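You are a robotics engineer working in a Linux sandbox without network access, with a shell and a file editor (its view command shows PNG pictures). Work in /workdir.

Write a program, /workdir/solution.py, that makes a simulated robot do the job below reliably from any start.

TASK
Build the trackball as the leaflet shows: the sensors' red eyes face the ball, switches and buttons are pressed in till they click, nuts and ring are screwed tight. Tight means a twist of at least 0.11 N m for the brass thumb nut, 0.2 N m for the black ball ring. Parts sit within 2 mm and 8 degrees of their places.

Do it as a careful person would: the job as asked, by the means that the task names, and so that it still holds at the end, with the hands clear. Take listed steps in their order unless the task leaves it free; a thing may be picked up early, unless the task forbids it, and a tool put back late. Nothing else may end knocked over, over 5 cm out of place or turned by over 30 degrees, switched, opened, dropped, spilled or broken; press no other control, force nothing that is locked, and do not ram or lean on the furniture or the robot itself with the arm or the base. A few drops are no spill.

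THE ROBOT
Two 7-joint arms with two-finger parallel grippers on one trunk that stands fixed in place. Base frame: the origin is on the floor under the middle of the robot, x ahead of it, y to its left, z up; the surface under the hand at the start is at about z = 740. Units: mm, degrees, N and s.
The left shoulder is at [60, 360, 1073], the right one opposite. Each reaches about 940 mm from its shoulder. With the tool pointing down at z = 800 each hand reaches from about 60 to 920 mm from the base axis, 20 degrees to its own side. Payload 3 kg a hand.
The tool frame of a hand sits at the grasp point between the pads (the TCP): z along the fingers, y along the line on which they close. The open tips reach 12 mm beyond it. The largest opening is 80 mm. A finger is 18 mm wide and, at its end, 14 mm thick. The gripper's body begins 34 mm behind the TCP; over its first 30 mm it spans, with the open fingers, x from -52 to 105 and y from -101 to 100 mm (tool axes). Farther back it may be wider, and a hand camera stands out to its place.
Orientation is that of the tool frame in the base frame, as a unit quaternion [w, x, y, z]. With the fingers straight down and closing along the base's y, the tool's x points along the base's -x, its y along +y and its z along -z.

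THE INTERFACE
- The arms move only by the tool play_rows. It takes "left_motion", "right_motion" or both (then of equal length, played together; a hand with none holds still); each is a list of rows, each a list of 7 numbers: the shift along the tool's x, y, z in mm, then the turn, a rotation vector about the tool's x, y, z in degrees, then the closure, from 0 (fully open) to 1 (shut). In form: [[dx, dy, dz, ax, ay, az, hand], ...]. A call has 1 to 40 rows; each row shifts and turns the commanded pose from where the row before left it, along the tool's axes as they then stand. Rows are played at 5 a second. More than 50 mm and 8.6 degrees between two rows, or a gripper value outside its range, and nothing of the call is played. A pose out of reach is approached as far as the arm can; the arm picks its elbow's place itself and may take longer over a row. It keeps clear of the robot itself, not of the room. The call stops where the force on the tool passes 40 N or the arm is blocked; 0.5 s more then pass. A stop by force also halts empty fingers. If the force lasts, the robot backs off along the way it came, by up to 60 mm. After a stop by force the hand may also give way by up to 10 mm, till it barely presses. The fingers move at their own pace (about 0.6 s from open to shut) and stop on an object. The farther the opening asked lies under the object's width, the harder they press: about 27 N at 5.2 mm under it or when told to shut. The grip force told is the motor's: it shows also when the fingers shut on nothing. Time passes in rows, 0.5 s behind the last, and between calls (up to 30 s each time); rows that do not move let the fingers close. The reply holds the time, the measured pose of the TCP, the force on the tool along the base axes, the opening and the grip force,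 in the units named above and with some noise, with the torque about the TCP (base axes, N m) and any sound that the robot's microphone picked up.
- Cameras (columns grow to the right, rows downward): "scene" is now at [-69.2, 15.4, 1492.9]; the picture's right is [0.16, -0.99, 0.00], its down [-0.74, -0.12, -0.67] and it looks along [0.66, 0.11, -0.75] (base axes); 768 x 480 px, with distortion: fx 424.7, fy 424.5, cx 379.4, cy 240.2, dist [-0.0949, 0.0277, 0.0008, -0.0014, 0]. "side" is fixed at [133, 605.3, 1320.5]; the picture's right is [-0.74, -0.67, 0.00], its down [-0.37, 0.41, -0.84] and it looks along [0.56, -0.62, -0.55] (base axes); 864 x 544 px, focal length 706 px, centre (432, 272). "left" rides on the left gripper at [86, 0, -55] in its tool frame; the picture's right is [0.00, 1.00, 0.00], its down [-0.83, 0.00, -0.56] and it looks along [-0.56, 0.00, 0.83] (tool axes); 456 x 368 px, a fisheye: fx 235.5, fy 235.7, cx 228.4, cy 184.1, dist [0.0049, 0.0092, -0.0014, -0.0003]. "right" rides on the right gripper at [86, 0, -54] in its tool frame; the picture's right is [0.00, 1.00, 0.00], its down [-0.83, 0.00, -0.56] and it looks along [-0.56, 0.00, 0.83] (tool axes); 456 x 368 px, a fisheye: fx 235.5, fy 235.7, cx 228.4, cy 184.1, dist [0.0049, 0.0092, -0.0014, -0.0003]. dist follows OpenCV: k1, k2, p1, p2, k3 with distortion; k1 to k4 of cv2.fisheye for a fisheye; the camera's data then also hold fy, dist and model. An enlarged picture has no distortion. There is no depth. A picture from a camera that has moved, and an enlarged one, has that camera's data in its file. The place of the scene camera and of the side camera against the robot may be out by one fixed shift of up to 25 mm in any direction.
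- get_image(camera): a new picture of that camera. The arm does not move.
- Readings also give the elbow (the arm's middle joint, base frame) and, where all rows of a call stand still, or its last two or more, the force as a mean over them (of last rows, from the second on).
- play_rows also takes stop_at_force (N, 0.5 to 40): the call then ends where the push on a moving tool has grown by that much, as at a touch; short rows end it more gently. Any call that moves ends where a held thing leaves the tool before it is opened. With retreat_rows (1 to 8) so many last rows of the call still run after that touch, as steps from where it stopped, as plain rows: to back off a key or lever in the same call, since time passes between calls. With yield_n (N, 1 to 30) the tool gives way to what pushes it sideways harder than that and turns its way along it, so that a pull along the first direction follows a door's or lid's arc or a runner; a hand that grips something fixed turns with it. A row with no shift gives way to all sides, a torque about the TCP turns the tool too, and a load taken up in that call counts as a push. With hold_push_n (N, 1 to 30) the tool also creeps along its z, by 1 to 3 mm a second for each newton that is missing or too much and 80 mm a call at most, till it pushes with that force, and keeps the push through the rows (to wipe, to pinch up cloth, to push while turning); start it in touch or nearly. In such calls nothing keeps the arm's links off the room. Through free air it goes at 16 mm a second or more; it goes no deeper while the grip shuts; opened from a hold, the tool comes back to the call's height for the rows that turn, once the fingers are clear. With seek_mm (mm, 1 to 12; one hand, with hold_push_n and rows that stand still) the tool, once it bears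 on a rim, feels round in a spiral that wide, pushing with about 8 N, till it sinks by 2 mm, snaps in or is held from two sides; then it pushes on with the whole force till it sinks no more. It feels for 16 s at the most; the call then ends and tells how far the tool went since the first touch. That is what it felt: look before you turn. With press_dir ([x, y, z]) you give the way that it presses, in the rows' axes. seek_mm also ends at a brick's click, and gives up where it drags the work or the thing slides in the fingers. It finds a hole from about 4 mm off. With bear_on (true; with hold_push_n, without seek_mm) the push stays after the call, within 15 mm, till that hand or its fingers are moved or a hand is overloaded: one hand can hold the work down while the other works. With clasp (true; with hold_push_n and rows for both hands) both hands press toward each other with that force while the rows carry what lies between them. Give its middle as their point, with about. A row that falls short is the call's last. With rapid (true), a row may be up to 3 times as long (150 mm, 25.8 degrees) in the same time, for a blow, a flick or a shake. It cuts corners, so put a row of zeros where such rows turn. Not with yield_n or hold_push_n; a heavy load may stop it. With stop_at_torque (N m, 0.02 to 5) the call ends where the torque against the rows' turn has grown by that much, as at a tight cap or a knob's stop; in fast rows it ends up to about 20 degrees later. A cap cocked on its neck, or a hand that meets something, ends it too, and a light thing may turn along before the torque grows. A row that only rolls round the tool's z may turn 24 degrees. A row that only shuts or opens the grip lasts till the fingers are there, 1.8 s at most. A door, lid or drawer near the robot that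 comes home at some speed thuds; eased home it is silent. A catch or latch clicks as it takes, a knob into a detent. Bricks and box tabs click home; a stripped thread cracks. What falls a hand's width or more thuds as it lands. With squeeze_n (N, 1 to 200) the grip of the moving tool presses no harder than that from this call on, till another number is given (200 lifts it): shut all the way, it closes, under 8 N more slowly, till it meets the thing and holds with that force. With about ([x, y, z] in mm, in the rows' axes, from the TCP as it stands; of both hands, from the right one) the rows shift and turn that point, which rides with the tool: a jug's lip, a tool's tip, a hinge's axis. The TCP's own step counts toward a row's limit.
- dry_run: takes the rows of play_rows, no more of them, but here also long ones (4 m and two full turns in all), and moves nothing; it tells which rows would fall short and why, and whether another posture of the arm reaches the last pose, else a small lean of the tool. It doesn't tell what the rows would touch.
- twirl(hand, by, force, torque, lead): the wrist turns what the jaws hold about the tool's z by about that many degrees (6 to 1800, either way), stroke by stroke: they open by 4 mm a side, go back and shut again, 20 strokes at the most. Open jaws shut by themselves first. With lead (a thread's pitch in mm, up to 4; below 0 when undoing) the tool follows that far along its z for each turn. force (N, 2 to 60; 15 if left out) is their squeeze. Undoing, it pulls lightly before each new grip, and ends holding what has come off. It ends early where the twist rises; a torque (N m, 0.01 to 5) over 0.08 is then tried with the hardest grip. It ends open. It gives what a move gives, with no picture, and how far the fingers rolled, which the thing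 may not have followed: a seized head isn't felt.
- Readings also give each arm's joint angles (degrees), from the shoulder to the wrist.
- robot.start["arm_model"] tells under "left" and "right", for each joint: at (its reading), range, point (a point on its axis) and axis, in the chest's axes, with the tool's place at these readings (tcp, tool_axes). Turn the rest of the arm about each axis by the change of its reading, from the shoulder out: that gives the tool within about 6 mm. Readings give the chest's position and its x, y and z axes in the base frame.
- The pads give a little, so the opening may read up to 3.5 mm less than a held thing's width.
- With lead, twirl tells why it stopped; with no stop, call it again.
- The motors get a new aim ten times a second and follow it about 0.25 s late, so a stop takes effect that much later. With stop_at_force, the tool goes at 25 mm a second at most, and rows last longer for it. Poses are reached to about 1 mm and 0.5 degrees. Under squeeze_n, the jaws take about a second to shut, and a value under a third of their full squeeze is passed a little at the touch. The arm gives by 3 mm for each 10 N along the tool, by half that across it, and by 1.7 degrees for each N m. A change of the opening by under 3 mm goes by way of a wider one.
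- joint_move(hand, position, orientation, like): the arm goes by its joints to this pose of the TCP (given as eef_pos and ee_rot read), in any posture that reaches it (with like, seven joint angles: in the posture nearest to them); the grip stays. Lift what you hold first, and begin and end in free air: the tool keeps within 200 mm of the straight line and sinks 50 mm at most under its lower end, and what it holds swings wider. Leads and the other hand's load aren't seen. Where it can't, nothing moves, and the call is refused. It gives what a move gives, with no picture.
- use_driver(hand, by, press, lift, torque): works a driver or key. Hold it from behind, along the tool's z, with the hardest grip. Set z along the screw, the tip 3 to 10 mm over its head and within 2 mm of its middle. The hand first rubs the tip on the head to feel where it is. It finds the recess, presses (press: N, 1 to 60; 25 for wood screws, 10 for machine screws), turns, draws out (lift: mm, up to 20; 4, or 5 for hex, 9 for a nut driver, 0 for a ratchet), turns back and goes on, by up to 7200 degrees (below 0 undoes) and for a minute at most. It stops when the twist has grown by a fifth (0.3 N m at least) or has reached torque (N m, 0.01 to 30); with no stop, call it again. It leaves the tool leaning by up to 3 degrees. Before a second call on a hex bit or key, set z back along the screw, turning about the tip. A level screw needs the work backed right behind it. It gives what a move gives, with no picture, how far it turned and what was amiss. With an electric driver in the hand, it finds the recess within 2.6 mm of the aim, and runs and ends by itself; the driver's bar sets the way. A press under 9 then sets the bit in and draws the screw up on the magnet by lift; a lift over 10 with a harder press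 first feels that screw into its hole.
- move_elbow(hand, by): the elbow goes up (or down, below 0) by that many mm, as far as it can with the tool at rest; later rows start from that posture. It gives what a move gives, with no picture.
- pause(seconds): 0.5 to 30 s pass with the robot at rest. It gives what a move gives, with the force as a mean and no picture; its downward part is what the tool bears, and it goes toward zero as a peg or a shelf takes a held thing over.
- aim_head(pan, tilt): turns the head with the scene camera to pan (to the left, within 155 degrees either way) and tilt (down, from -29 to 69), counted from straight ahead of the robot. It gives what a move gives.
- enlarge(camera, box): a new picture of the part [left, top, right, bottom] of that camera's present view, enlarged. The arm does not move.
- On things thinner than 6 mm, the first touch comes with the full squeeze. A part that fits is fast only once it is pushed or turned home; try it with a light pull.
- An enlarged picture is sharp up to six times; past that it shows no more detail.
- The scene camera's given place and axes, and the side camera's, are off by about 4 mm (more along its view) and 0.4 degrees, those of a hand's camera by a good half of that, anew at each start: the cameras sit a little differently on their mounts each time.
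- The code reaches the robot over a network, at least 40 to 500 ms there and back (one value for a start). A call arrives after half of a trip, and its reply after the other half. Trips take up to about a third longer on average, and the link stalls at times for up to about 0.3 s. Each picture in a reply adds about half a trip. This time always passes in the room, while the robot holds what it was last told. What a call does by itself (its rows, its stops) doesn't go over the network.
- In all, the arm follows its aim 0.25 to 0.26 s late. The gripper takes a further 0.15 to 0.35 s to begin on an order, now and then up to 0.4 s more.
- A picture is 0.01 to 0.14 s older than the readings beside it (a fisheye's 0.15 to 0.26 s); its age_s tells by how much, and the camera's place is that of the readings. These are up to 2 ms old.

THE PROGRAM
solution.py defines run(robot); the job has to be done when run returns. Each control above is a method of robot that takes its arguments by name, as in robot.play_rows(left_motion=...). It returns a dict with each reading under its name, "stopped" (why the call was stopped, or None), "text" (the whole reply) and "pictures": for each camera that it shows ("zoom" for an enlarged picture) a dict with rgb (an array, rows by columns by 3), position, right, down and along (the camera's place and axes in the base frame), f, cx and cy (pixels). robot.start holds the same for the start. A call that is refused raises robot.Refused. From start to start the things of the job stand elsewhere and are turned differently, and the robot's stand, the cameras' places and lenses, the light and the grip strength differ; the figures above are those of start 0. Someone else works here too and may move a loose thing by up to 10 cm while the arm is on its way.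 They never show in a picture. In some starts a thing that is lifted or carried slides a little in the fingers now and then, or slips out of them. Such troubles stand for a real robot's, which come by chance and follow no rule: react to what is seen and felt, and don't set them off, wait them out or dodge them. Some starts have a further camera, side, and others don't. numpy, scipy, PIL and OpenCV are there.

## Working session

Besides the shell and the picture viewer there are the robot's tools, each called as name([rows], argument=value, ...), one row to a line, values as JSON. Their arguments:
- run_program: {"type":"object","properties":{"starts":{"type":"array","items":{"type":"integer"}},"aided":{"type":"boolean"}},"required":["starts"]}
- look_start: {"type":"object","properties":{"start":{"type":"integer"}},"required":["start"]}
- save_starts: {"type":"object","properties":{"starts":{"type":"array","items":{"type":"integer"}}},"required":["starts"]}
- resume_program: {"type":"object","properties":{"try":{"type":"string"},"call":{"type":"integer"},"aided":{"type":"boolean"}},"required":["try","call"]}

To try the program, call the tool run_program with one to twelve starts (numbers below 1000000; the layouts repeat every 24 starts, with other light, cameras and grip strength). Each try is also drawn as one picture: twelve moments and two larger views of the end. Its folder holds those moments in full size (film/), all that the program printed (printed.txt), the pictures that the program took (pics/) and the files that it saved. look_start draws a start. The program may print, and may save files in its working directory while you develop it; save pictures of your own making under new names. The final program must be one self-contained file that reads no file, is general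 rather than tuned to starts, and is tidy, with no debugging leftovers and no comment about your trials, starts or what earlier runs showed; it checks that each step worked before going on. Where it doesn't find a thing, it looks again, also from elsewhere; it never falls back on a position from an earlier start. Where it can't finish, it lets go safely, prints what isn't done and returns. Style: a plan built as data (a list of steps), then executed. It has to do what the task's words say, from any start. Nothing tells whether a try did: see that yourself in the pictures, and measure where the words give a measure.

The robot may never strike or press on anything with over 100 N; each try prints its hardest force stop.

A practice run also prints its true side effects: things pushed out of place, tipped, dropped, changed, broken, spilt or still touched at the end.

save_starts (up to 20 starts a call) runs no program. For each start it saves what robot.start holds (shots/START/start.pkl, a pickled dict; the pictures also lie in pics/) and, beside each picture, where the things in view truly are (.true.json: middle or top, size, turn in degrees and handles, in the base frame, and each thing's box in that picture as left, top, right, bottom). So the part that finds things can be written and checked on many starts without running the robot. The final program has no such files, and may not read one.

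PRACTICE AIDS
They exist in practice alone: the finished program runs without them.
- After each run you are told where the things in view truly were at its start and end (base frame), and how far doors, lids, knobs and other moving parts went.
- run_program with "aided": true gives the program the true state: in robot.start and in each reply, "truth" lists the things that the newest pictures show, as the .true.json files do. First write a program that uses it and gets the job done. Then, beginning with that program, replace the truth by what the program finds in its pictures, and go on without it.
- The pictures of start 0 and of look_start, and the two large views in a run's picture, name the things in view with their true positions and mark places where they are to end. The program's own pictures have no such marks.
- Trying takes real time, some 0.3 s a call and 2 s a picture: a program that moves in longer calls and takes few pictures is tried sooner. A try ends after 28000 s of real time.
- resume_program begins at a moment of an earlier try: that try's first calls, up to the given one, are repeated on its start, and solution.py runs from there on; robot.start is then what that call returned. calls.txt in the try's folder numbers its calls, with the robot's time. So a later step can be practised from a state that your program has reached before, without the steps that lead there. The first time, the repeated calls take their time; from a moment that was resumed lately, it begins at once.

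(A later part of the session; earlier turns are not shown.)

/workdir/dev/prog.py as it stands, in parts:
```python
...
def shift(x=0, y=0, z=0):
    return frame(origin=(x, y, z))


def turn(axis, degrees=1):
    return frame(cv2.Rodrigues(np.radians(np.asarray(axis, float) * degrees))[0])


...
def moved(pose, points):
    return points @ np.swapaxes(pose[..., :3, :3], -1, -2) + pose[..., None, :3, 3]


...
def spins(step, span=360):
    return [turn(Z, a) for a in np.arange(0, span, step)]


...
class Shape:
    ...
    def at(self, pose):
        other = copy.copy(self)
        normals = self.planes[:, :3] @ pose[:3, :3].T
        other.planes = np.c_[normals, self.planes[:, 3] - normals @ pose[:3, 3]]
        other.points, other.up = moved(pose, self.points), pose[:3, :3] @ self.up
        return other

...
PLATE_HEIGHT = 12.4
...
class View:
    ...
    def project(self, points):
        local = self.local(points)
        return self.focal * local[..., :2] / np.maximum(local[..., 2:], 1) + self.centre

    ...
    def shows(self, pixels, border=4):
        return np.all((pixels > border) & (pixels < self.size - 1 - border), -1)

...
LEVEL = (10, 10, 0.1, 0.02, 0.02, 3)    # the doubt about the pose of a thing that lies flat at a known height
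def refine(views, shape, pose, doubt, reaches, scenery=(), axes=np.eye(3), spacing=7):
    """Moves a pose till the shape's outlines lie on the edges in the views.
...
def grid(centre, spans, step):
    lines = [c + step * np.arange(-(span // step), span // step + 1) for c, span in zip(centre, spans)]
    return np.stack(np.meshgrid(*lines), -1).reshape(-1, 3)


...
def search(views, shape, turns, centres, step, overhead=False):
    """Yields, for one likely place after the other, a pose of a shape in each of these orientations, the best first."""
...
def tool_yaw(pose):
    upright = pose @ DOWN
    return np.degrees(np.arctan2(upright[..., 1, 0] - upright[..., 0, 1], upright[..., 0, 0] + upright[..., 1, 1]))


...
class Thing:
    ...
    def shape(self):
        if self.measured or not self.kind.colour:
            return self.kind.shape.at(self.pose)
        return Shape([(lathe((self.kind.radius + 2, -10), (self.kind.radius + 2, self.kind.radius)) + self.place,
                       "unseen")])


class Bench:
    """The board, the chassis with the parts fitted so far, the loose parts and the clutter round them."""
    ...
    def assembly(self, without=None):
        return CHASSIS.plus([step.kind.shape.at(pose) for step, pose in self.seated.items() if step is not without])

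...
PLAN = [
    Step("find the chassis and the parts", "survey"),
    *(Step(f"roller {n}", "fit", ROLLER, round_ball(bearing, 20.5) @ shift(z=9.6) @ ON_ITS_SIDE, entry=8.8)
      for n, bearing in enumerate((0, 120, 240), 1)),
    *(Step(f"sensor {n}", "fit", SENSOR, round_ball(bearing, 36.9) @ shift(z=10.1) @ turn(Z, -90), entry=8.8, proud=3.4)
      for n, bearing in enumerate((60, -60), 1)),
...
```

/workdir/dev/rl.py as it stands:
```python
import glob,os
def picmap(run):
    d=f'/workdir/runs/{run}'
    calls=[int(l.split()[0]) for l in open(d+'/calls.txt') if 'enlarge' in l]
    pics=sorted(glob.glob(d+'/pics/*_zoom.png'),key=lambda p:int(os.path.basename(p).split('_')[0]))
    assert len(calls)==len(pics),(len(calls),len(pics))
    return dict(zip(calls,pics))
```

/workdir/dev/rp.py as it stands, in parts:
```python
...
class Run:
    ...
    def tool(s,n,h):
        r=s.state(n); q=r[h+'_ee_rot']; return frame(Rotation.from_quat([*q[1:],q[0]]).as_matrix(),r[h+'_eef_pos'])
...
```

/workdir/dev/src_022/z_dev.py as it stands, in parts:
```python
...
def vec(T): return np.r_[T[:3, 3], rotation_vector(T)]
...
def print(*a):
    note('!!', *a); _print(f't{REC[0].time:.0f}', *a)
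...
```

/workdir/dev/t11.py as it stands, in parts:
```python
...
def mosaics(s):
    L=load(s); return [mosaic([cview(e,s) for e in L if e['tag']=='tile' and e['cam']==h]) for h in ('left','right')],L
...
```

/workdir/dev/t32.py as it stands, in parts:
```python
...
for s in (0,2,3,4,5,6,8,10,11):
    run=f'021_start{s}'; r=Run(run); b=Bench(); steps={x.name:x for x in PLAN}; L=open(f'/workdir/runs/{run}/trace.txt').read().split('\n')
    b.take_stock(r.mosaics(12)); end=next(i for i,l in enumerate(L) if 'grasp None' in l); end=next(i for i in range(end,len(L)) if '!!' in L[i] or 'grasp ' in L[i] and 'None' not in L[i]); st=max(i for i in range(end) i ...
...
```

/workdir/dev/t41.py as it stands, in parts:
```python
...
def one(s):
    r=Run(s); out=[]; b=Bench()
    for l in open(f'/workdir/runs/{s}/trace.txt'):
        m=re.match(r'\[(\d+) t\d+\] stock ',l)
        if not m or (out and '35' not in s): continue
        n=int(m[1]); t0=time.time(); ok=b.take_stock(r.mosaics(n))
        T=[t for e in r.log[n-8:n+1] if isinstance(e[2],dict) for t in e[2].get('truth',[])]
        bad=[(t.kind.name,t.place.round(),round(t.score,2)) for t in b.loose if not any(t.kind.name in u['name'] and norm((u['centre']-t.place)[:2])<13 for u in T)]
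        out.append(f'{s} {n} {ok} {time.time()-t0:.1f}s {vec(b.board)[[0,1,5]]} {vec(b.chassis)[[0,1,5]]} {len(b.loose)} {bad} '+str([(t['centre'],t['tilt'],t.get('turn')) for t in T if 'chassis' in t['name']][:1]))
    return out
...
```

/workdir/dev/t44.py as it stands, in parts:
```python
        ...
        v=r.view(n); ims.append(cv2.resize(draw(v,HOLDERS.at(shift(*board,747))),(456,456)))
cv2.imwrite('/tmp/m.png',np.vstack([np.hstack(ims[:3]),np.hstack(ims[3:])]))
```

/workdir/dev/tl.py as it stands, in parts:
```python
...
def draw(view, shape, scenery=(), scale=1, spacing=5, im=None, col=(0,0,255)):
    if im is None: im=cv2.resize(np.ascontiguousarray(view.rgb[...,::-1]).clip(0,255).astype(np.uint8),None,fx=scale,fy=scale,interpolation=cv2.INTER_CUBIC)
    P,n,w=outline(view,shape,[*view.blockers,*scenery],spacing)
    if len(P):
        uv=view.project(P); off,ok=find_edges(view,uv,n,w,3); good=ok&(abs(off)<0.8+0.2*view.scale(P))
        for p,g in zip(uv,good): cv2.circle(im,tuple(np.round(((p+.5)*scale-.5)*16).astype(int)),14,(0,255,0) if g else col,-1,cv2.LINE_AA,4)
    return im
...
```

```bash
cd /workdir/dev; cat > t45.py <<'E'
from rp import *
r=Run(sys.argv[1]); h=sys.argv[2]
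for n in range(int(sys.argv[3]),int(sys.argv[4])+1):
    e=r.log[n]; rep=e[2]
    if e[0]!='play_rows': continue
    k={a[:9]:(len(b) if 'motion' in a else b) for a,b in e[1].items()}
    T=[(np.round(t['centre']).astype(int).tolist(),t.get('turn_deg',t.get('turn'))) for t in rep.get('truth',[]) if t['centre'][2]>770 and ('cover' in t['name'] or 'nut' in t['name'])]
    x=' | '.join(x for x in rep['text'].split('\n') if not x.startswith(('left_', 'right_', 'chest', 'head', 'time', 'truth', 'left joints', 'right joints', 'stops so far')))
    P=r.tool(n,h); print(n,list(k.values()),P[:3,3].round(1),'yaw%.0f'%tool_yaw(P),'w',rep[h+'_width'],'F',rep[h+'_force'],'T',rep[h+'_torque'][2],T,x[:60],'j',np.round(rep[h+'_joint angles']).astype(int)[[0,2,6]])
E
python3 t45.py 023_start51 right 452 483 | sed -E 's/ +/ /g; s/, /,/g'
```

```text
452 [6,5] [562.8 -81.2 810.1] yaw-150 w 16.3 F [0.1,-0.5,-0.4] T 0.05 [([629,-82,774],None),([563,-81,799],None)] stopped in row 6 (right hand): the force on the tool changed j [ 9 19 -168]
453 [1,15] [562.8 -81.2 810.1] yaw-150 w 16.7 F [1.3,-0.7,0.2] T 0.02 [([629,-82,774],None),([563,-81,799],None)] j [ 9 20 -168]
454 [13,0.06,4] [563.1 -81.1 809.1] yaw-76 w 16.7 F [-0.8,-0.8,3.2] T -0.03 [([629,-82,774],None),([563,-81,798],None)] j [ 60 -30 86]
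455 [1,200] [563.2 -81.1 807.9] yaw-76 w 25.9 F [-0.1,-0.2,-0.3] T 0.02 [([629,-82,774],None),([563,-81,798],None)] j [ 60 -30 86]
456 [14] [563.3 -80.9 807.8] yaw-136 w 25.9 F [-0.2,0.8,1.4] T -0.01 [([629,-82,774],None),([563,-81,798],None)] j [ 2 26 -178]
457 [2,8] [563.6 -82. 804.4] yaw-136 w 25.9 F [-0.4,-0.2,-0.8] T -0.02 [([629,-82,774],None),([563,-81,798],None)] j [ 2 26 -177]
458 [1,15] [562.7 -81.7 804.4] yaw-136 w 16.6 F [-0.4,0.2,0.7] T 0.01 [([629,-82,774],None),([563,-81,798],None)] j [ 2 26 -177]
459 [14,0.06,4] [563.2 -81.5 803.3] yaw-76 w 16.6 F [-1.8,-0.7,5.5] T -0.01 [([630,-82,774],None),([563,-81,797],None)] j [ 58 -27 86]
460 [1,200] [563.2 -81.5 803.2] yaw-76 w 25.8 F [0.2,0.7,-0.2] T -0.01 [([630,-82,774],None),([563,-81,797],None)] j [ 58 -27 86]
461 [14] [563.2 -80.7 802.1] yaw-135 w 25.8 F [-0.3,0.6,0.7] T 0.02 [([630,-82,774],None),([563,-81,797],None)] j [ -2 30 -175]
462 [2,8] [562.8 -81.5 804.3] yaw-136 w 25.8 F [0.2,0.3,-0.5] T -0.01 [([630,-82,774],None),([563,-81,797],None)] j [ -3 30 -174]
463 [1,15] [562.9 -81.6 804.3] yaw-136 w 16.8 F [-0.5,-0.2,0.1] T 0.01 [([630,-82,774],None),([563,-81,797],None)] j [ -3 30 -174]
464 [14,0.06,4] [562.9 -81.4 803. ] yaw-76 w 16.9 F [-2.6,-1.4,5.3] T -0.01 [([630,-82,774],None),([563,-81,797],None)] j [ 54 -24 88]
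465 [1,200] [562.9 -81.4 803.1] yaw-76 w 25.9 F [0.3,0.0,-0.6] T -0.02 [([630,-82,774],None),([563,-81,797],None)] j [ 54 -24 88]
466 [14] [563.2 -81.1 800.8] yaw-135 w 25.9 F [0.3,0.2,-0.3] T -0.03 [([630,-82,774],None),([563,-81,797],None)] j [ -5 33 -172]
467 [2,8] [563.2 -81.6 803.7] yaw-136 w 25.9 F [-0.3,0.3,-0.2] T -0.05 [([630,-82,774],None),([563,-81,797],None)] j [ -6 34 -172]
468 [1,15] [562.6 -81.8 803.4] yaw-136 w 17.2 F [0.0,-0.3,-0.5] T 0.0 [([629,-82,774],None),([563,-81,797],None)] j [ -6 34 -172]
469 [14,0.06,4] [562.9 -81.6 802.3] yaw-76 w 17.1 F [-0.4,0.1,4.8] T -0.01 [([629,-82,774],None),([563,-81,796],None)] j [ 51 -21 90]
470 [1,200] [562.9 -81.7 802.2] yaw-77 w 25.9 F [-0.5,-0.4,-0.2] T -0.03 [([629,-82,774],None),([563,-81,796],None)] j [ 51 -21 90]
471 [14] [562.4 -82.1 800. ] yaw-135 w 25.9 F [0.8,-0.7,-0.2] T -0.01 [([630,-81,774],None),([563,-80,796],None)] j [ -8 36 -170]
472 [2,8] [562.6 -80.8 804.2] yaw-136 w 25.9 F [0.8,0.3,0.5] T 0.03 [([630,-81,774],None),([563,-80,796],None)] j [ -8 36 -170]
473 [1,15] [562.5 -80.7 804.2] yaw-136 w 17.1 F [0.2,0.2,-0.6] T 0.03 [([630,-81,774],None),([563,-80,796],None)] j [ -8 36 -170]
474 [14,0.06,4] [563.5 -80.7 802.9] yaw-76 w 17.1 F [-0.6,-2.4,6.9] T 0.01 [([630,-81,774],None),([563,-80,795],None)] j [ 48 -18 92]
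475 [1,200] [563.5 -80.7 802.9] yaw-76 w 26.1 F [0.9,-0.9,0.8] T 0.01 [([630,-81,774],None),([563,-80,795],None)] j [ 48 -18 92]
476 [14] [562.3 -80.9 800.9] yaw-135 w 26.1 F [-0.4,-0.2,0.5] T -0.01 [([630,-81,774],None),([563,-79,795],None)] j [ -10 38 -168]
477 [2,8] [562.1 -81.1 803.6] yaw-136 w 26.1 F [-0.1,0.4,0.9] T 0.03 [([630,-81,774],None),([563,-79,795],None)] j [ -10 38 -169]
478 [1,15] [561.8 -80.8 803.6] yaw-136 w 17.0 F [0.8,2.9,0.0] T 0.0 [([630,-81,774],None),([563,-79,795],None)] j [ -10 38 -169]
479 [14,0.06,4] [563.2 -80.8 801.7] yaw-76 w 17.0 F [0.1,0.9,3.9] T -0.05 [([630,-81,774],None),([563,-80,795],None)] j [ 46 -16 93]
480 [1,200] [563.2 -80.8 801.7] yaw-76 w 26.0 F [-0.1,0.0,0.6] T 0.03 [([630,-81,774],None),([563,-80,795],None)] j [ 46 -17 93]
481 [14] [563.5 -82.7 800.5] yaw-136 w 25.6 F [2.0,-3.4,2.7] T 0.0 [([616,-62,774],None),([550,-49,794],None)] j [ -12 40 -167]
482 [2,8] [561.9 -81.3 802.2] yaw-136 w 25.7 F [0.4,-3.2,-1.3] T 0.0 [([616,-61,774],None),([550,-47,794],None)] j [ -12 40 -167]
483 [1,15] [561.8 -80.5 802.7] yaw-136 w 0.0 F [-0.3,-0.2,0.5] T -0.01 [([616,-61,774],None),([550,-47,794],None)] j [ -12 41 -167]
```

```bash
cd /workdir/dev; cat > t46.py <<'E'
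from rp import *
import re
ims=[]
for run,p in (('023_start56',(456,71,747)),('023_start59',(432,-105,747)),('023_start54',None)):
    r=Run(run); L=open(f'/workdir/runs/{run}/trace.txt').read().split('\n')
    if p is None:
        print([l[:330] for l in L if 'MISS' in l or 'wheel' in l and 'recogn' in l][:8]); continue
    ns=[int(m[1]) for l in L for m in [re.match(r'\[(\d+) t\d+\] stock',l)] if m]
    print(run,[re.findall(r"\('roller.*",l) for l in L if ' stock' in l][1:4]); print([re.sub(' +',' ',l[l.index('q0'):l.index('tilt')]) for l in L if 'recognise roller' in l][3:16])
    for n in ns[1:3]:
        for v,_ in r.mosaics(n):
            c=v.project(np.array(p,float)).astype(int); ims.append(cv2.resize(cv2.getRectSubPix(v.rgb.clip(0,255).astype(np.uint8),(110,110),tuple(map(float,c)))[...,::-1],(330,330),interpolation=cv2.INTER_CUBIC))
r=Run('023_start51'); M=r.mosaics(495); views=[v for v,_ in M]
steps=PLAN[1:9]+[PLAN[10]]; b=Bench(); b.seated={s:s.seat for s in steps}; shape=b.assembly(); board=shift(732,38,747)
centres = moved(board, grid((-60, -118, PLATE_HEIGHT), (200, 250, 0), 4))
for v in views:
    near=centres[v.shows(v.project(centres),40)]
    for found in islice(search([v], shape, spins(5), near, 4, overhead=True), 2):
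        for pose in found[:3]:
            f=refine(views,shape,pose,LEVEL,(8,6,4,2,1.5)); print(vec(pose)[[0,1,5]],vec(f.pose)[[0,1,5]],round(f.quality,2),f.total)
f=refine(views,shape,shift(616,-61,759.4)@turn(Z,-12),LEVEL,(8,6,4,2,1.5)); print('true',vec(f.pose),f.quality)
low=[]
for v in views:
    im=draw(v,shape.at(f.pose)); c=v.project(f.pose[:3,3]); low.append(cv2.resize(cv2.getRectSubPix(im,(330,330),tuple(map(float,c))),(660,660)))
cv2.imwrite('/tmp/m.png',np.vstack([np.hstack(ims[:4]),np.hstack(ims[4:8]),np.hstack(low)]))
E
python3 t46.py
```

```text
023_start56 [["('roller', 647, -97, 0.55)]"], ["('roller', 511, -104, 0.29)]"], ["('roller', 510, 86, 0.26)]"]]
['q0.25 [637.48 -86.77 759.42] ', 'q0.21 [ 537.59 -104.37 747.16] ', 'q0.54 [600.24 -55.01 759.45] ', 'q0.47 [601.75 -54.55 759.93] ', 'q0.16 [ 624.53 -208.56 752.05] ', 'q0.49 [ 601.15 -105.26 761.7 ] ', 'q0.51 [ 599.37 -104.75 761.96] ', 'q0.19 [ 511.15 -302. 751.41] ', 'q0.22 [ 517.08 -111.07 751.28] ', 'q0.25 [ 534.63 -292.83 756.02] ', 'q0.25 [ 514.99 -157.77 751.53] ', 'q0.80 [620.73 -89.87 771.79] ', 'q0.62 [456.7 70.7 746.85] ']
023_start59 [["('roller', 648, -98, 0.55)]"], ["('roller', 597, -56, 0.31)]"], ["('roller', 512, -88, 0.37)]"]]
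['q0.86 [639.03 -90.5 772.64] ', 'q0.66 [ 432.05 -105.24 746.72] ', 'q0.59 [ 432.09 -105.19 746.54] ', 'q0.27 [ 568.41 -351.28 760.93] ', 'q0.36 [597.41 -54.5 774.48] ', 'q0.28 [594.08 -60.3 775.21] ', 'q0.29 [682.32 -49.02 766.36] ', 'q0.50 [ 600.55 -105.08 761.23] ', 'q0.43 [ 599.45 -103.69 762.32] ', 'q0.21 [ 536.93 -320.05 745.68] ', 'q0.44 [598.72 -54.03 758.62] ', 'q0.48 [599.26 -55.25 762.38] ', 'q0.07 [ 489.49 -194.78 744.7 ] ']
['[221 t440]   recognise wheel 2 q0.36 [731.15  38.33 760.38] tilt 7', '[223 t444]   recognise wheel 3 q0.21 [732.35  38.2  754.99] tilt 1', '[238 t479]   recognise wheel 2 q0.94 [677.5   43.95 761.04] tilt 0']
[620. -80. -15.] [620.25 -76.63 -12.31] 0.12 395
[620. -80. -10.] [620.15 -76.43 -12.26] 0.12 395
[620. -76.  -5.] [618.6  -71.71  -2.35] 0.11 377
[648.  52.  -5.] [646.06  51.83  -5.3 ] 0.08 378
[644.  52. -10.] [643.82  57.11 -12.15] 0.12 394
[632.  56. 175.] [635.29  54.21 176.26] 0.07 375
[620. -48. -10.] [616.55 -52.55 -12.27] 0.29 396
[616. -48. -15.] [616.55 -52.55 -12.33] 0.29 396
[620. -48.  -5.] [617.45 -54.75  -7.05] 0.14 379
[ 620.  124. -175.] [ 619.59  123.39 -179.95] 0.08 376
[696. 124.  -5.] [696.19 120.83  -3.82] 0.04 405
[ 872. -208.   95.] [ 872.25 -208.68   91.  ] 0.15 294
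true [615.04 -59.57 759.4    0.     0.   -12.25] 0.7375
```

View /tmp/m.png

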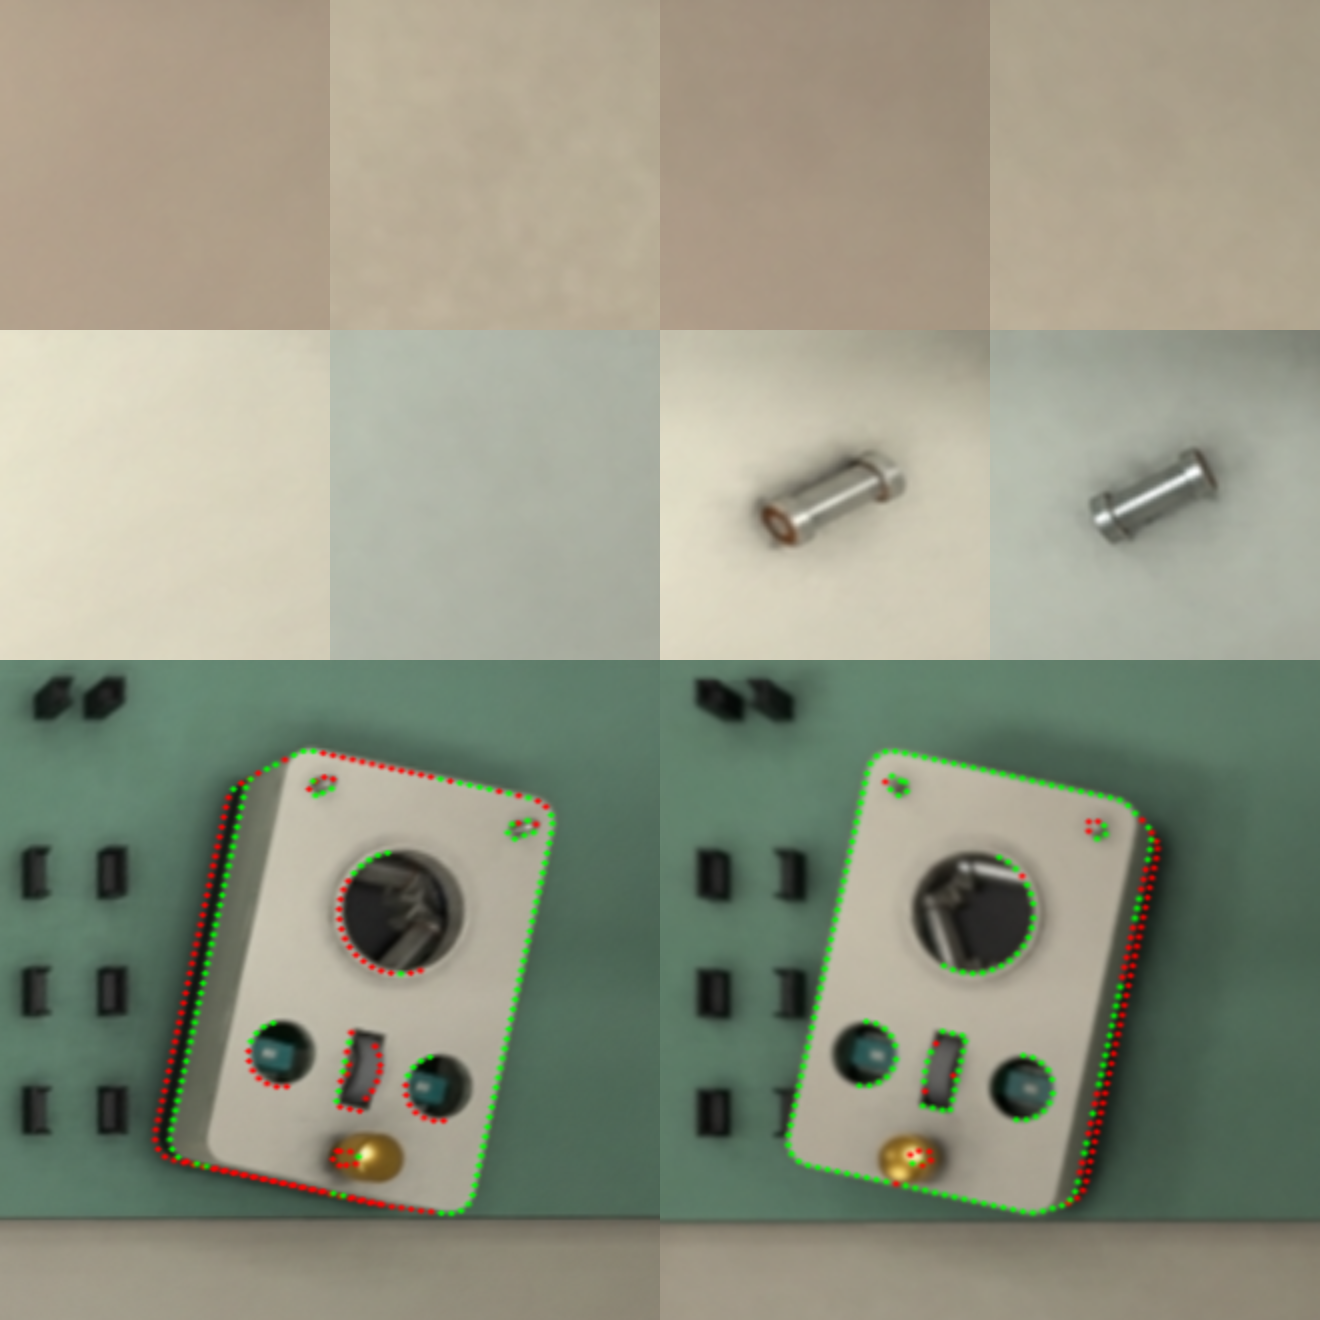

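```bash
cd /workdir/dev; wc -l src/*; cat src/a_geom.py src/b_models.py
```

```text
  181 src/a_geom.py
  188 src/b_models.py
  272 src/c_vision.py
  179 src/d_hand.py
  262 src/e_bench.py
  183 src/f_planner.py
  466 src/g_assembler.py
   33 src/h_plan.py
   71 src/z_dev.py
   44 src/z_drop.txt
 1879 total
"""Builds the trackball with two arms, guided by the cameras on the hands.

Units are mm, degrees, N and N m; a pose is a 4 x 4 matrix. The file reads from the bottom up:
PLAN lists the steps of the leaflet, Assembler carries them out, Planner chooses grips and paths,
Bench keeps track of where things are, Hand drives one arm, and the functions at the top measure
poses by fitting the outlines of simple solid models to pictures.
"""
import copy
from collections import Counter
from dataclasses import dataclass
from functools import lru_cache
from itertools import chain, islice, product

import cv2
import numpy as np
from numpy.linalg import inv, norm
from scipy.spatial import ConvexHull
from scipy.spatial.transform import Rotation


# ---------------------------------------------------------------- frames

X, Y, Z = np.eye(3)


def frame(rotation=np.eye(3), origin=(0, 0, 0)):
    pose = np.eye(4)
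    pose[:3, :3], pose[:3, 3] = rotation, origin
    return pose


def shift(x=0, y=0, z=0):
    return frame(origin=(x, y, z))


def turn(axis, degrees=1):
    return frame(cv2.Rodrigues(np.radians(np.asarray(axis, float) * degrees))[0])


def about(point, motion):
    """The motion, carried out about a point instead of the origin."""
    return shift(*point) @ motion @ shift(*-point)


def moved(pose, points):
    return points @ np.swapaxes(pose[..., :3, :3], -1, -2) + pose[..., None, :3, 3]


def rotation_vector(pose):
    return Rotation.from_matrix(pose[..., :3, :3]).as_rotvec(degrees=True)


def angle(a, b):
    return np.degrees(np.arctan2(norm(np.cross(a, b), axis=-1), np.sum(a * b, -1)))


def swing(a, b):
    """The shortest turn that takes direction a to direction b."""
    return turn(unit(np.cross(a, b)), angle(a, b))


def heading(vector):
    return np.degrees(np.arctan2(vector[..., 1], vector[..., 0]))


def unit(vector):
    return vector / max(norm(vector), 1e-9)


def wrap(degrees):
    return (degrees + 180) % 360 - 180


def spins(step, span=360):
    return [turn(Z, a) for a in np.arange(0, span, step)]


# ---------------------------------------------------------------- solid models

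def box(x0, x1, y0, y1, z0, z1):
    return np.array([(x, y, z) for x in (x0, x1) for y in (y0, y1) for z in (z0, z1)], float)


def lathe(*profile, sides=24):
    a = np.arange(sides) * 2 * np.pi / sides
    return np.vstack([np.c_[r * np.cos(a), r * np.sin(a), np.full(sides, z)] for r, z in profile])


def disc(radius, z, x=0, y=0):
    return lathe((radius, z - 0.1), (radius, z), sides=32 if radius > 10 else 16) + (x, y, 0)


def sphere(radius, count=300):
    z = np.linspace(-1, 1, count)
    a = np.arange(count) * np.pi * (3 - np.sqrt(5))
    return radius * np.c_[np.sqrt(1 - z * z) * np.cos(a), np.sqrt(1 - z * z) * np.sin(a), z]


def slab(half_x, half_y, radius, z0, z1):
    corners = lathe((radius, z0), (radius, z1), sides=16 if radius > 2 else 4)
    spread = box(radius - half_x, half_x - radius, radius - half_y, half_y - radius, 0, 0)[::2]
    points = (corners[:, None] + spread).reshape(-1, 3)
    return points[ConvexHull(points).vertices]


# How a solid differs from what lies round it: weights on log R, G and B, of which the best counts.
LIGHT, DARK = (0.4, 0.4, 0.2), (-0.2, -0.6, -0.2)
TONES = {
    "light": [LIGHT, (1, 0, 0), (1, 0, 0)],
    "groove": [LIGHT, (1, 0, 0), (1, 0, 0)],
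    "raised": [LIGHT] * 3,
    "dark": [DARK] * 3,
    "hole": [DARK] * 3,
    "gap": [(-1.5, 2, -0.5), LIGHT, LIGHT],
    "green": [(-1.2, 1.2, 0)] * 3,
    "blue": [(-0.3, -0.7, 1)] * 3,
    "teal": [(-1, 0.2, 0.8)] * 3,
    "red": [(1, -0.7, -0.3)] * 3,
    "yellow": [(0.7, 0.3, -1)] * 3,
    "glossy": [(0.7, 0.3, -1), (-0.1, -0.3, -0.1), (0.16, 0.16, 0.08)],
    "grey": [(1, -1.4, 0.4), (0.16, 0.16, 0.08), (-0.16, -0.16, -0.08)],
    "black": [(1.5, -2, 0.5), DARK, DARK],
    "white": [LIGHT, (0.8, 0.8, 0.4), (1, -1.4, 0.4)],
    "unseen": [(0, 0, 0)] * 3,
}


class Shape:
    """Convex solids, each given as its corner points and a tone."""

    def __init__(self, solids):
        faces = [np.unique(ConvexHull(points).equations.round(4), axis=0) for points, _ in solids]
        self.points = np.vstack([points for points, _ in solids])
        self.planes = np.vstack(faces)
        self.point_counts = [len(points) for points, _ in solids]
        self.plane_counts = [len(planes) for planes in faces]
        self.tones = [tone for _, tone in solids]
        self.up = Z

    def at(self, pose):
        other = copy.copy(self)
        normals = self.planes[:, :3] @ pose[:3, :3].T
        other.planes = np.c_[normals, self.planes[:, 3] - normals @ pose[:3, 3]]
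        other.points, other.up = moved(pose, self.points), pose[:3, :3] @ self.up
        return other

    def plus(self, others):
        total = copy.copy(self)
        for other in others:
            total.points = np.vstack([total.points, other.points])
            total.planes = np.vstack([total.planes, other.planes])
            total.point_counts = total.point_counts + other.point_counts
            total.plane_counts = total.plane_counts + other.plane_counts
            total.tones = total.tones + other.tones
        return total

    def solids(self):
        """The corner points and the planes of each solid."""
        return zip(np.split(self.points, np.cumsum(self.point_counts)[:-1]),
                   np.split(self.planes, np.cumsum(self.plane_counts)[:-1]))

    def skin(self, spacing):
        """Points spread over the surface."""
        found = [self.points]
        for points, planes in self.solids():
            lines = [np.linspace(a, b, int((b - a) / spacing) + 2) for a, b in zip(points.min(0), points.max(0))]
            cloud = np.stack(np.meshgrid(*lines), -1).reshape(-1, 3)
            outside = (cloud @ planes[:, :3].T + planes[:, 3]).max(1)
            found.append(cloud[(outside < 0.1) & (outside > -0.6 * spacing)])
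        return np.vstack(found)

    def first_hit(self, origin, rays):
        """For each ray the solid that it meets first (-1 for none) and how far along."""
        slope = (self.planes[:, :3] @ rays.T).astype(np.float32) + 1e-12
        reach = -(self.planes[:, :3] @ origin + self.planes[:, 3]).astype(np.float32)[:, None] / slope
        starts = np.cumsum([0] + self.plane_counts[:-1])
        enter = np.maximum.reduceat(np.where(slope < 0, reach, 0), starts)
        leave = np.minimum.reduceat(np.where(slope > 0, reach, np.inf), starts)
        enter[enter >= leave] = np.inf
        distance = enter.min(0)
        return np.where(np.isfinite(distance), enter.argmin(0), -1), distance


def gripper(opening, inner=None):
    """The gripper in its tool frame, fingers first. With inner, the pads fill the way that they close."""
    near = (opening if inner is None else inner) / 2 + 0.1
    half, fingers = opening / 2, []
    tip = [(x * side, z) for x, z in ((8.6, -5.6), (8.6, 8.1), (7.55, 10.55), (5.1, 11.6)) for side in (1, -1)]
    arm = ((8.1, -5.6), (15.8, -5.6), (17.3, -25), (29.4, -25), (17.3, -35), (29.4, -35))
    for side in (1, -1):
        fingers += [(np.array([(x, side * y, z) for x, z in tip for y in (near, half + 9.6)]), "dark"),
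                    (np.array([(x, side * (half + y), z) for x, z in tip for y in (9.6, 14.4)]), "unseen"),
                    (np.array([(x, side * (half + y), z) for y, z in arm for x in (8.6, -8.6)]), "unseen")]
    return Shape(fingers)


PALM = Shape([(box(-24, 24, -101, 101, -100, -35), "unseen")])
HAND_BODY = PALM.plus([Shape([
    (box(-52, -24, -17, 17, -82, -44), "unseen"),
    (np.array([(x, y, z) for x, z in ((24, -50), (87, -46), (105, -72), (24, -95)) for y in (-14, 14)]), "unseen"),
    (lathe((50, -100), (60, -260), sides=12), "unseen")])])


def roller_cradles(height, tone):
    walls = [box(-9.9, 9.9, 17.6, 18.9, 0, height), box(7.65, 9.9, 11.5, 18.9, 0, height),
             box(-9.9, -7.65, 11.5, 18.9, 0, height), box(-9.9, 9.9, 11.5, 18.9, 0, 3.2)]
    return Shape([(wall * (1, side, 1), tone) for wall in walls for side in (1, -1)])


def wheel_fork(height, tone):
    return Shape([(box(-5.4, 5.4, 6 * side, 14 * side, 0, height), tone) for side in (1, -1)])


def round_ball(bearing, radius):
    """A frame on the chassis at this bearing and distance from the ball's axis, its x pointing outward."""
    return shift(26) @ turn(Z, bearing) @ shift(radius)


# The chassis, from the middle of its plate's top, with x toward the ball.
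PLATE_HEIGHT = 12.4
STUDS = [(-67, 0), (66, 38), (66, -38)]
SOCKETS = [(-34, 30), (-34, -30)]
POST = Shape([(lathe((4.5, 0), (4.5, 22), sides=16), "dark"),
              (lathe((2.5, 22), (2.5, 31.5), (1.5, 32.5), sides=12), "grey")])
CHASSIS = Shape([(slab(78.7, 50.7, 9.2, -9.6, 0), "dark"), (slab(22, 45, 2, 0, 0.3) + (-32, 0, 0), "green")]).plus(
    [Shape([(box(-7.3, 7.3, -12.25, 12.25, 0, 5.8), "raised")]).at(shift(*place)) for place in SOCKETS]
    + [Shape([(box(-6.45, 6.45, -11.35, 11.35, 0, 8.7), "raised")]).at(round_ball(a, 36.9)) for a in (60, -60)]
    + [roller_cradles(11.4, "raised").at(round_ball(a, 20.5)) for a in (0, 120, 240)]
    + [wheel_fork(20.2, "raised").at(shift(-34))]
    + [POST.at(shift(*place)) for place in STUDS])

# The work board, from the point on its mat under the wheel's holder.
TABLE_HEIGHT, MAT_THICKNESS = 740, 7
ON_ITS_SIDE = turn(X, 90)
RACKS = {"roller": [shift(x, 0, 11.8) @ ON_ITS_SIDE for x in (-68, -116, -164)],
         "wheel": [shift(0, 0, 15.8) @ ON_ITS_SIDE]}
HOLDERS = Shape([(slab(42, 18, 5, 0, 9.6) + (-95, 87, 0), "dark"), (slab(20, 20, 5, 0, 7.7) + (1, 87, 0), "dark")]).plus(
    [roller_cradles(10.6, "dark").at(shift(rack[0, 3])) for rack in RACKS["roller"]] + [wheel_fork(19.4, "dark")])
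MAT = Shape([(slab(250, 280, 8, -MAT_THICKNESS, 0) + (40, -118, 0), "unseen")])
RIMS = Shape([(box(-205, 285, y - 3.5, y + 3.5, 0, 4.5), "unseen") for y in (158.5, -394.5)])
LEAFLET = Shape([(np.array([(x, y, z) for x, z in ((93, 0), (237, 260), (290, 260), (290, 0)) for y in (-330, 94)]),
                  "unseen")])
BOARD = HOLDERS.plus([MAT, RIMS, LEAFLET])


# ---------------------------------------------------------------- the parts

DOWN = turn(Y, 180)
HALF_TURNS = [np.eye(4), turn(Z, 180), turn(X, 180), turn(Y, 180)]


def tilts(step, most):
    """Turns that point z evenly in all directions up to this far from upright."""
    counts = {a: max(1, round(360 * np.sin(np.radians(a)) / step)) for a in np.arange(0, most + 1, step)}
    return [spin @ turn(X, a) for a, count in counts.items() for spin in spins(360 / count)]


@dataclass(frozen=True, eq=False)
class Grip:
    pose: np.ndarray       # the tool's axes at the point of the part that lies between the pads
    width: float
    depth: float = 8       # how far beyond the TCP that point lies
    fitting: bool = True   # whether the part can be fitted in this grip
    lean: float = 180      # how far the tool may swing about the line on which it closes
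    cost: float = 0


@dataclass(frozen=True, eq=False)
class Kind:
    """A kind of part. Its frame lies in its middle, or in the top of the cover."""
    name: str
    count: int
    shape: Shape
    grips: list
    attitudes: list    # the orientations to try when looking for it
    rests: list        # its directions that may point up when it is set down, the fitted one first
    same: list         # turns that make no difference
    colour: tuple = () # if it has a clear one: the range of hue, the least saturation and brightness
    is_round: bool = True

    @property
    def radius(self):
        return norm(self.shape.points, axis=1).max()

    def coloured(self, hsv):
        """The pixels that have the part's colour."""
        low, high, palest, darkest = self.colour
        return ((hsv[..., 0] - low) % 360 < high - low) & (hsv[..., 1] > palest) & (hsv[..., 2] > darkest)

    def tilt(self, pose):
        """How far the part is from the attitude in which it is fitted."""
        return 0 if self.name == "ball" else abs(angle(pose[:3, 2], Z) - angle(self.rests[0], Z))

    def squared(self, pose):
        """The same pose, with a round part rolled so that its y points as high as it can."""
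        if self.name == "ball":
            return shift(*pose[:3, 3])
        return pose @ turn(Z, heading(pose[2]) - 90) if self.is_round else pose

    def nearest(self, seat, pose):
        """Of all poses in which the part sits in a seat, the one nearest to this pose."""
        if self.name == "ball":
            return frame(pose[:3, :3], seat[:3, 3])
        twins = [seat @ twin for twin in self.same]
        if self.is_round:
            twins = [frame((swing(pose[:3, 2], twin[:3, 2]) @ pose)[:3, :3], seat[:3, 3]) for twin in twins]
        return min(twins, key=lambda twin: norm(rotation_vector(inv(twin) @ pose)))


def block_grips(height, across_x, across_y):
    square = [Grip(shift(z=z) @ turn(Z, yaw) @ DOWN, width, fitting=z > 0, cost=cost)
              for z in (height, -2) for yaw, width, cost in ((90, across_x, 0), (0, across_y, 12))]
    width = lambda yaw: across_x * abs(np.sin(np.radians(yaw))) + across_y * np.cos(np.radians(yaw))
    return square + [Grip(turn(Z, yaw) @ DOWN, width(yaw), fitting=False, cost=40) for yaw in (-60, -30, 30, 60)]


UPRIGHT = [np.eye(4)]
BLOCK_RESTS = [Z, X, -X, Y, -Y, -Z]
BLOCK_ATTITUDES = ([spin @ rest for rest in (np.eye(4), turn(X, 90), turn(Y, 90)) for spin in spins(10, 180)]
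                   + [tilt @ spin for tilt in tilts(22.5, 90)[1:] for spin in spins(22.5, 180)])

ROLLER = Kind(
    "roller", 3,
    Shape([(lathe((5, -11.2), (5, 11.2)), "grey")]
          + [(lathe((6.7, 11.2), (7, 11.5), (7, 15.6), (6.7, 15.9)) * (1, 1, end), "grey") for end in (1, -1)]
          + [(disc(5.85, 16) * (1, 1, end), "red") for end in (1, -1)]),
    [Grip(turn(X, 90) @ turn(Z, 90), 10, 7, lean=0)],
    [spin @ ON_ITS_SIDE for spin in spins(10, 180)] + tilts(15, 75), [Y], HALF_TURNS[::2])
WHEEL = Kind(
    "wheel", 1,
    Shape([(lathe((13, -4.5), (14, -3.5), (14, 3.5), (13, 4.5), sides=32), "grey"),
           (lathe((2.5, -10.8), (2.5, 10.8), sides=12), "grey"), (disc(9.5, 4.6), "white"), (disc(9.5, -4.5), "white")]),
    [Grip(shift(y=10) @ turn(X, 90), 9, lean=0), Grip(turn(X, 90) @ turn(Z, 90), 28, fitting=False)],
    ROLLER.attitudes, [Y], HALF_TURNS[::2])
SENSOR = Kind(
    "sensor", 2,
    Shape([(slab(8.9, 3.9, 0.35, -10.1, 10.1), "blue"),
           (np.array([(x, y, z) for x, y in ((-4, 2.6), (4, 2.6), (0, -3)) for z in (10.1, 10.2)]), "light"),
           (moved(shift(0, -3.9, 3.6) @ turn(X, 90), lathe((3.8, 0), (3.8, 0.45), sides=16)), "red")]),
    block_grips(7.5, 18, 8), BLOCK_ATTITUDES, BLOCK_RESTS, UPRIGHT, (203, 250, 0.36, 40), is_round=False)
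SWITCH = Kind(
    "switch", 2,
    Shape([(slab(9.8, 4.8, 0.3, -7.2, 7.1), "teal"), (box(-2.4, 2.4, -1.4, 1.4, 7.1, 8.6), "light"),
           (box(-7, 7, -3, 3, -8.5, -7.2), "unseen")]),
    block_grips(3, 20, 10), BLOCK_ATTITUDES, BLOCK_RESTS, HALF_TURNS[:2], (172, 200, 0.42, 115), is_round=False)
COVER = Kind(
    "cover", 1,
    Shape([(slab(79.1, 51.1, 9.1, -23.4, 0), "white"), (lathe((24.5, 0), (24.5, 3.3), sides=32) + (26, 0, 0), "unseen"),
           (disc(22.7, 3.4, 26), "hole"), (box(-48.45, -19.55, -6, 6, 0, 0.1), "hole"),
           (box(-72, 72, -44, 44, -25.5, -23.4), "unseen")]
          + [(disc(2.95, 0.1, *place), "hole") for place in STUDS]
          + [(disc(12.15, 0.1, *place), "hole") for place in SOCKETS]),
    [Grip(shift(26, y, -3) @ DOWN, 30, lean=12) for y in (35.8, -35.8)], spins(5), [Z], UPRIGHT, is_round=False)
NUT = Kind(
    "nut", 3,
    Shape([(lathe((5.8, -9.1), (5.8, -3)), "yellow"), (lathe((5.8, -3), (8.9, -0.9), (8.9, 7.9), (5.2, 9)), "yellow")]),
    [Grip(shift(z=3.5) @ DOWN, 17.8)], tilts(15, 180), [Z, Y, -Z], UPRIGHT, (25, 85, 0.22, 35))
BALL = Kind(
    "ball", 1, Shape([(sphere(21.85), "glossy")]), [Grip(DOWN, 44, 6)], UPRIGHT, [Z], UPRIGHT, (25, 70, 0.45, 90))
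RING = Kind(
    "ring", 1,
    Shape([(lathe((29.4, -5), (29.4, 3.2), sides=48), "black"), (disc(20.8, 3.3), "gap")]),
    [Grip(DOWN, 58.5, 9.5, lean=36)], tilts(12, 36), [Z], UPRIGHT)
BUTTON = Kind(
    "button", 2,
    Shape([(lathe((10, -8.7), (11.65, -7), (11.65, -1.5)), "red"),
           (lathe((13.55, -1.5), (13.85, -1.2), (13.85, 7.25), (12.5, 8.8), sides=32), "red"), (disc(10.2, 8.9), "groove")]),
    [Grip(shift(z=3.5) @ DOWN, 27.8)], tilts(15, 180), [Z, Y, -Z], UPRIGHT, (-20, 18, 0.4, 70))
KINDS = [COVER, BALL, RING, BUTTON, SENSOR, SWITCH, NUT, WHEEL, ROLLER]
```

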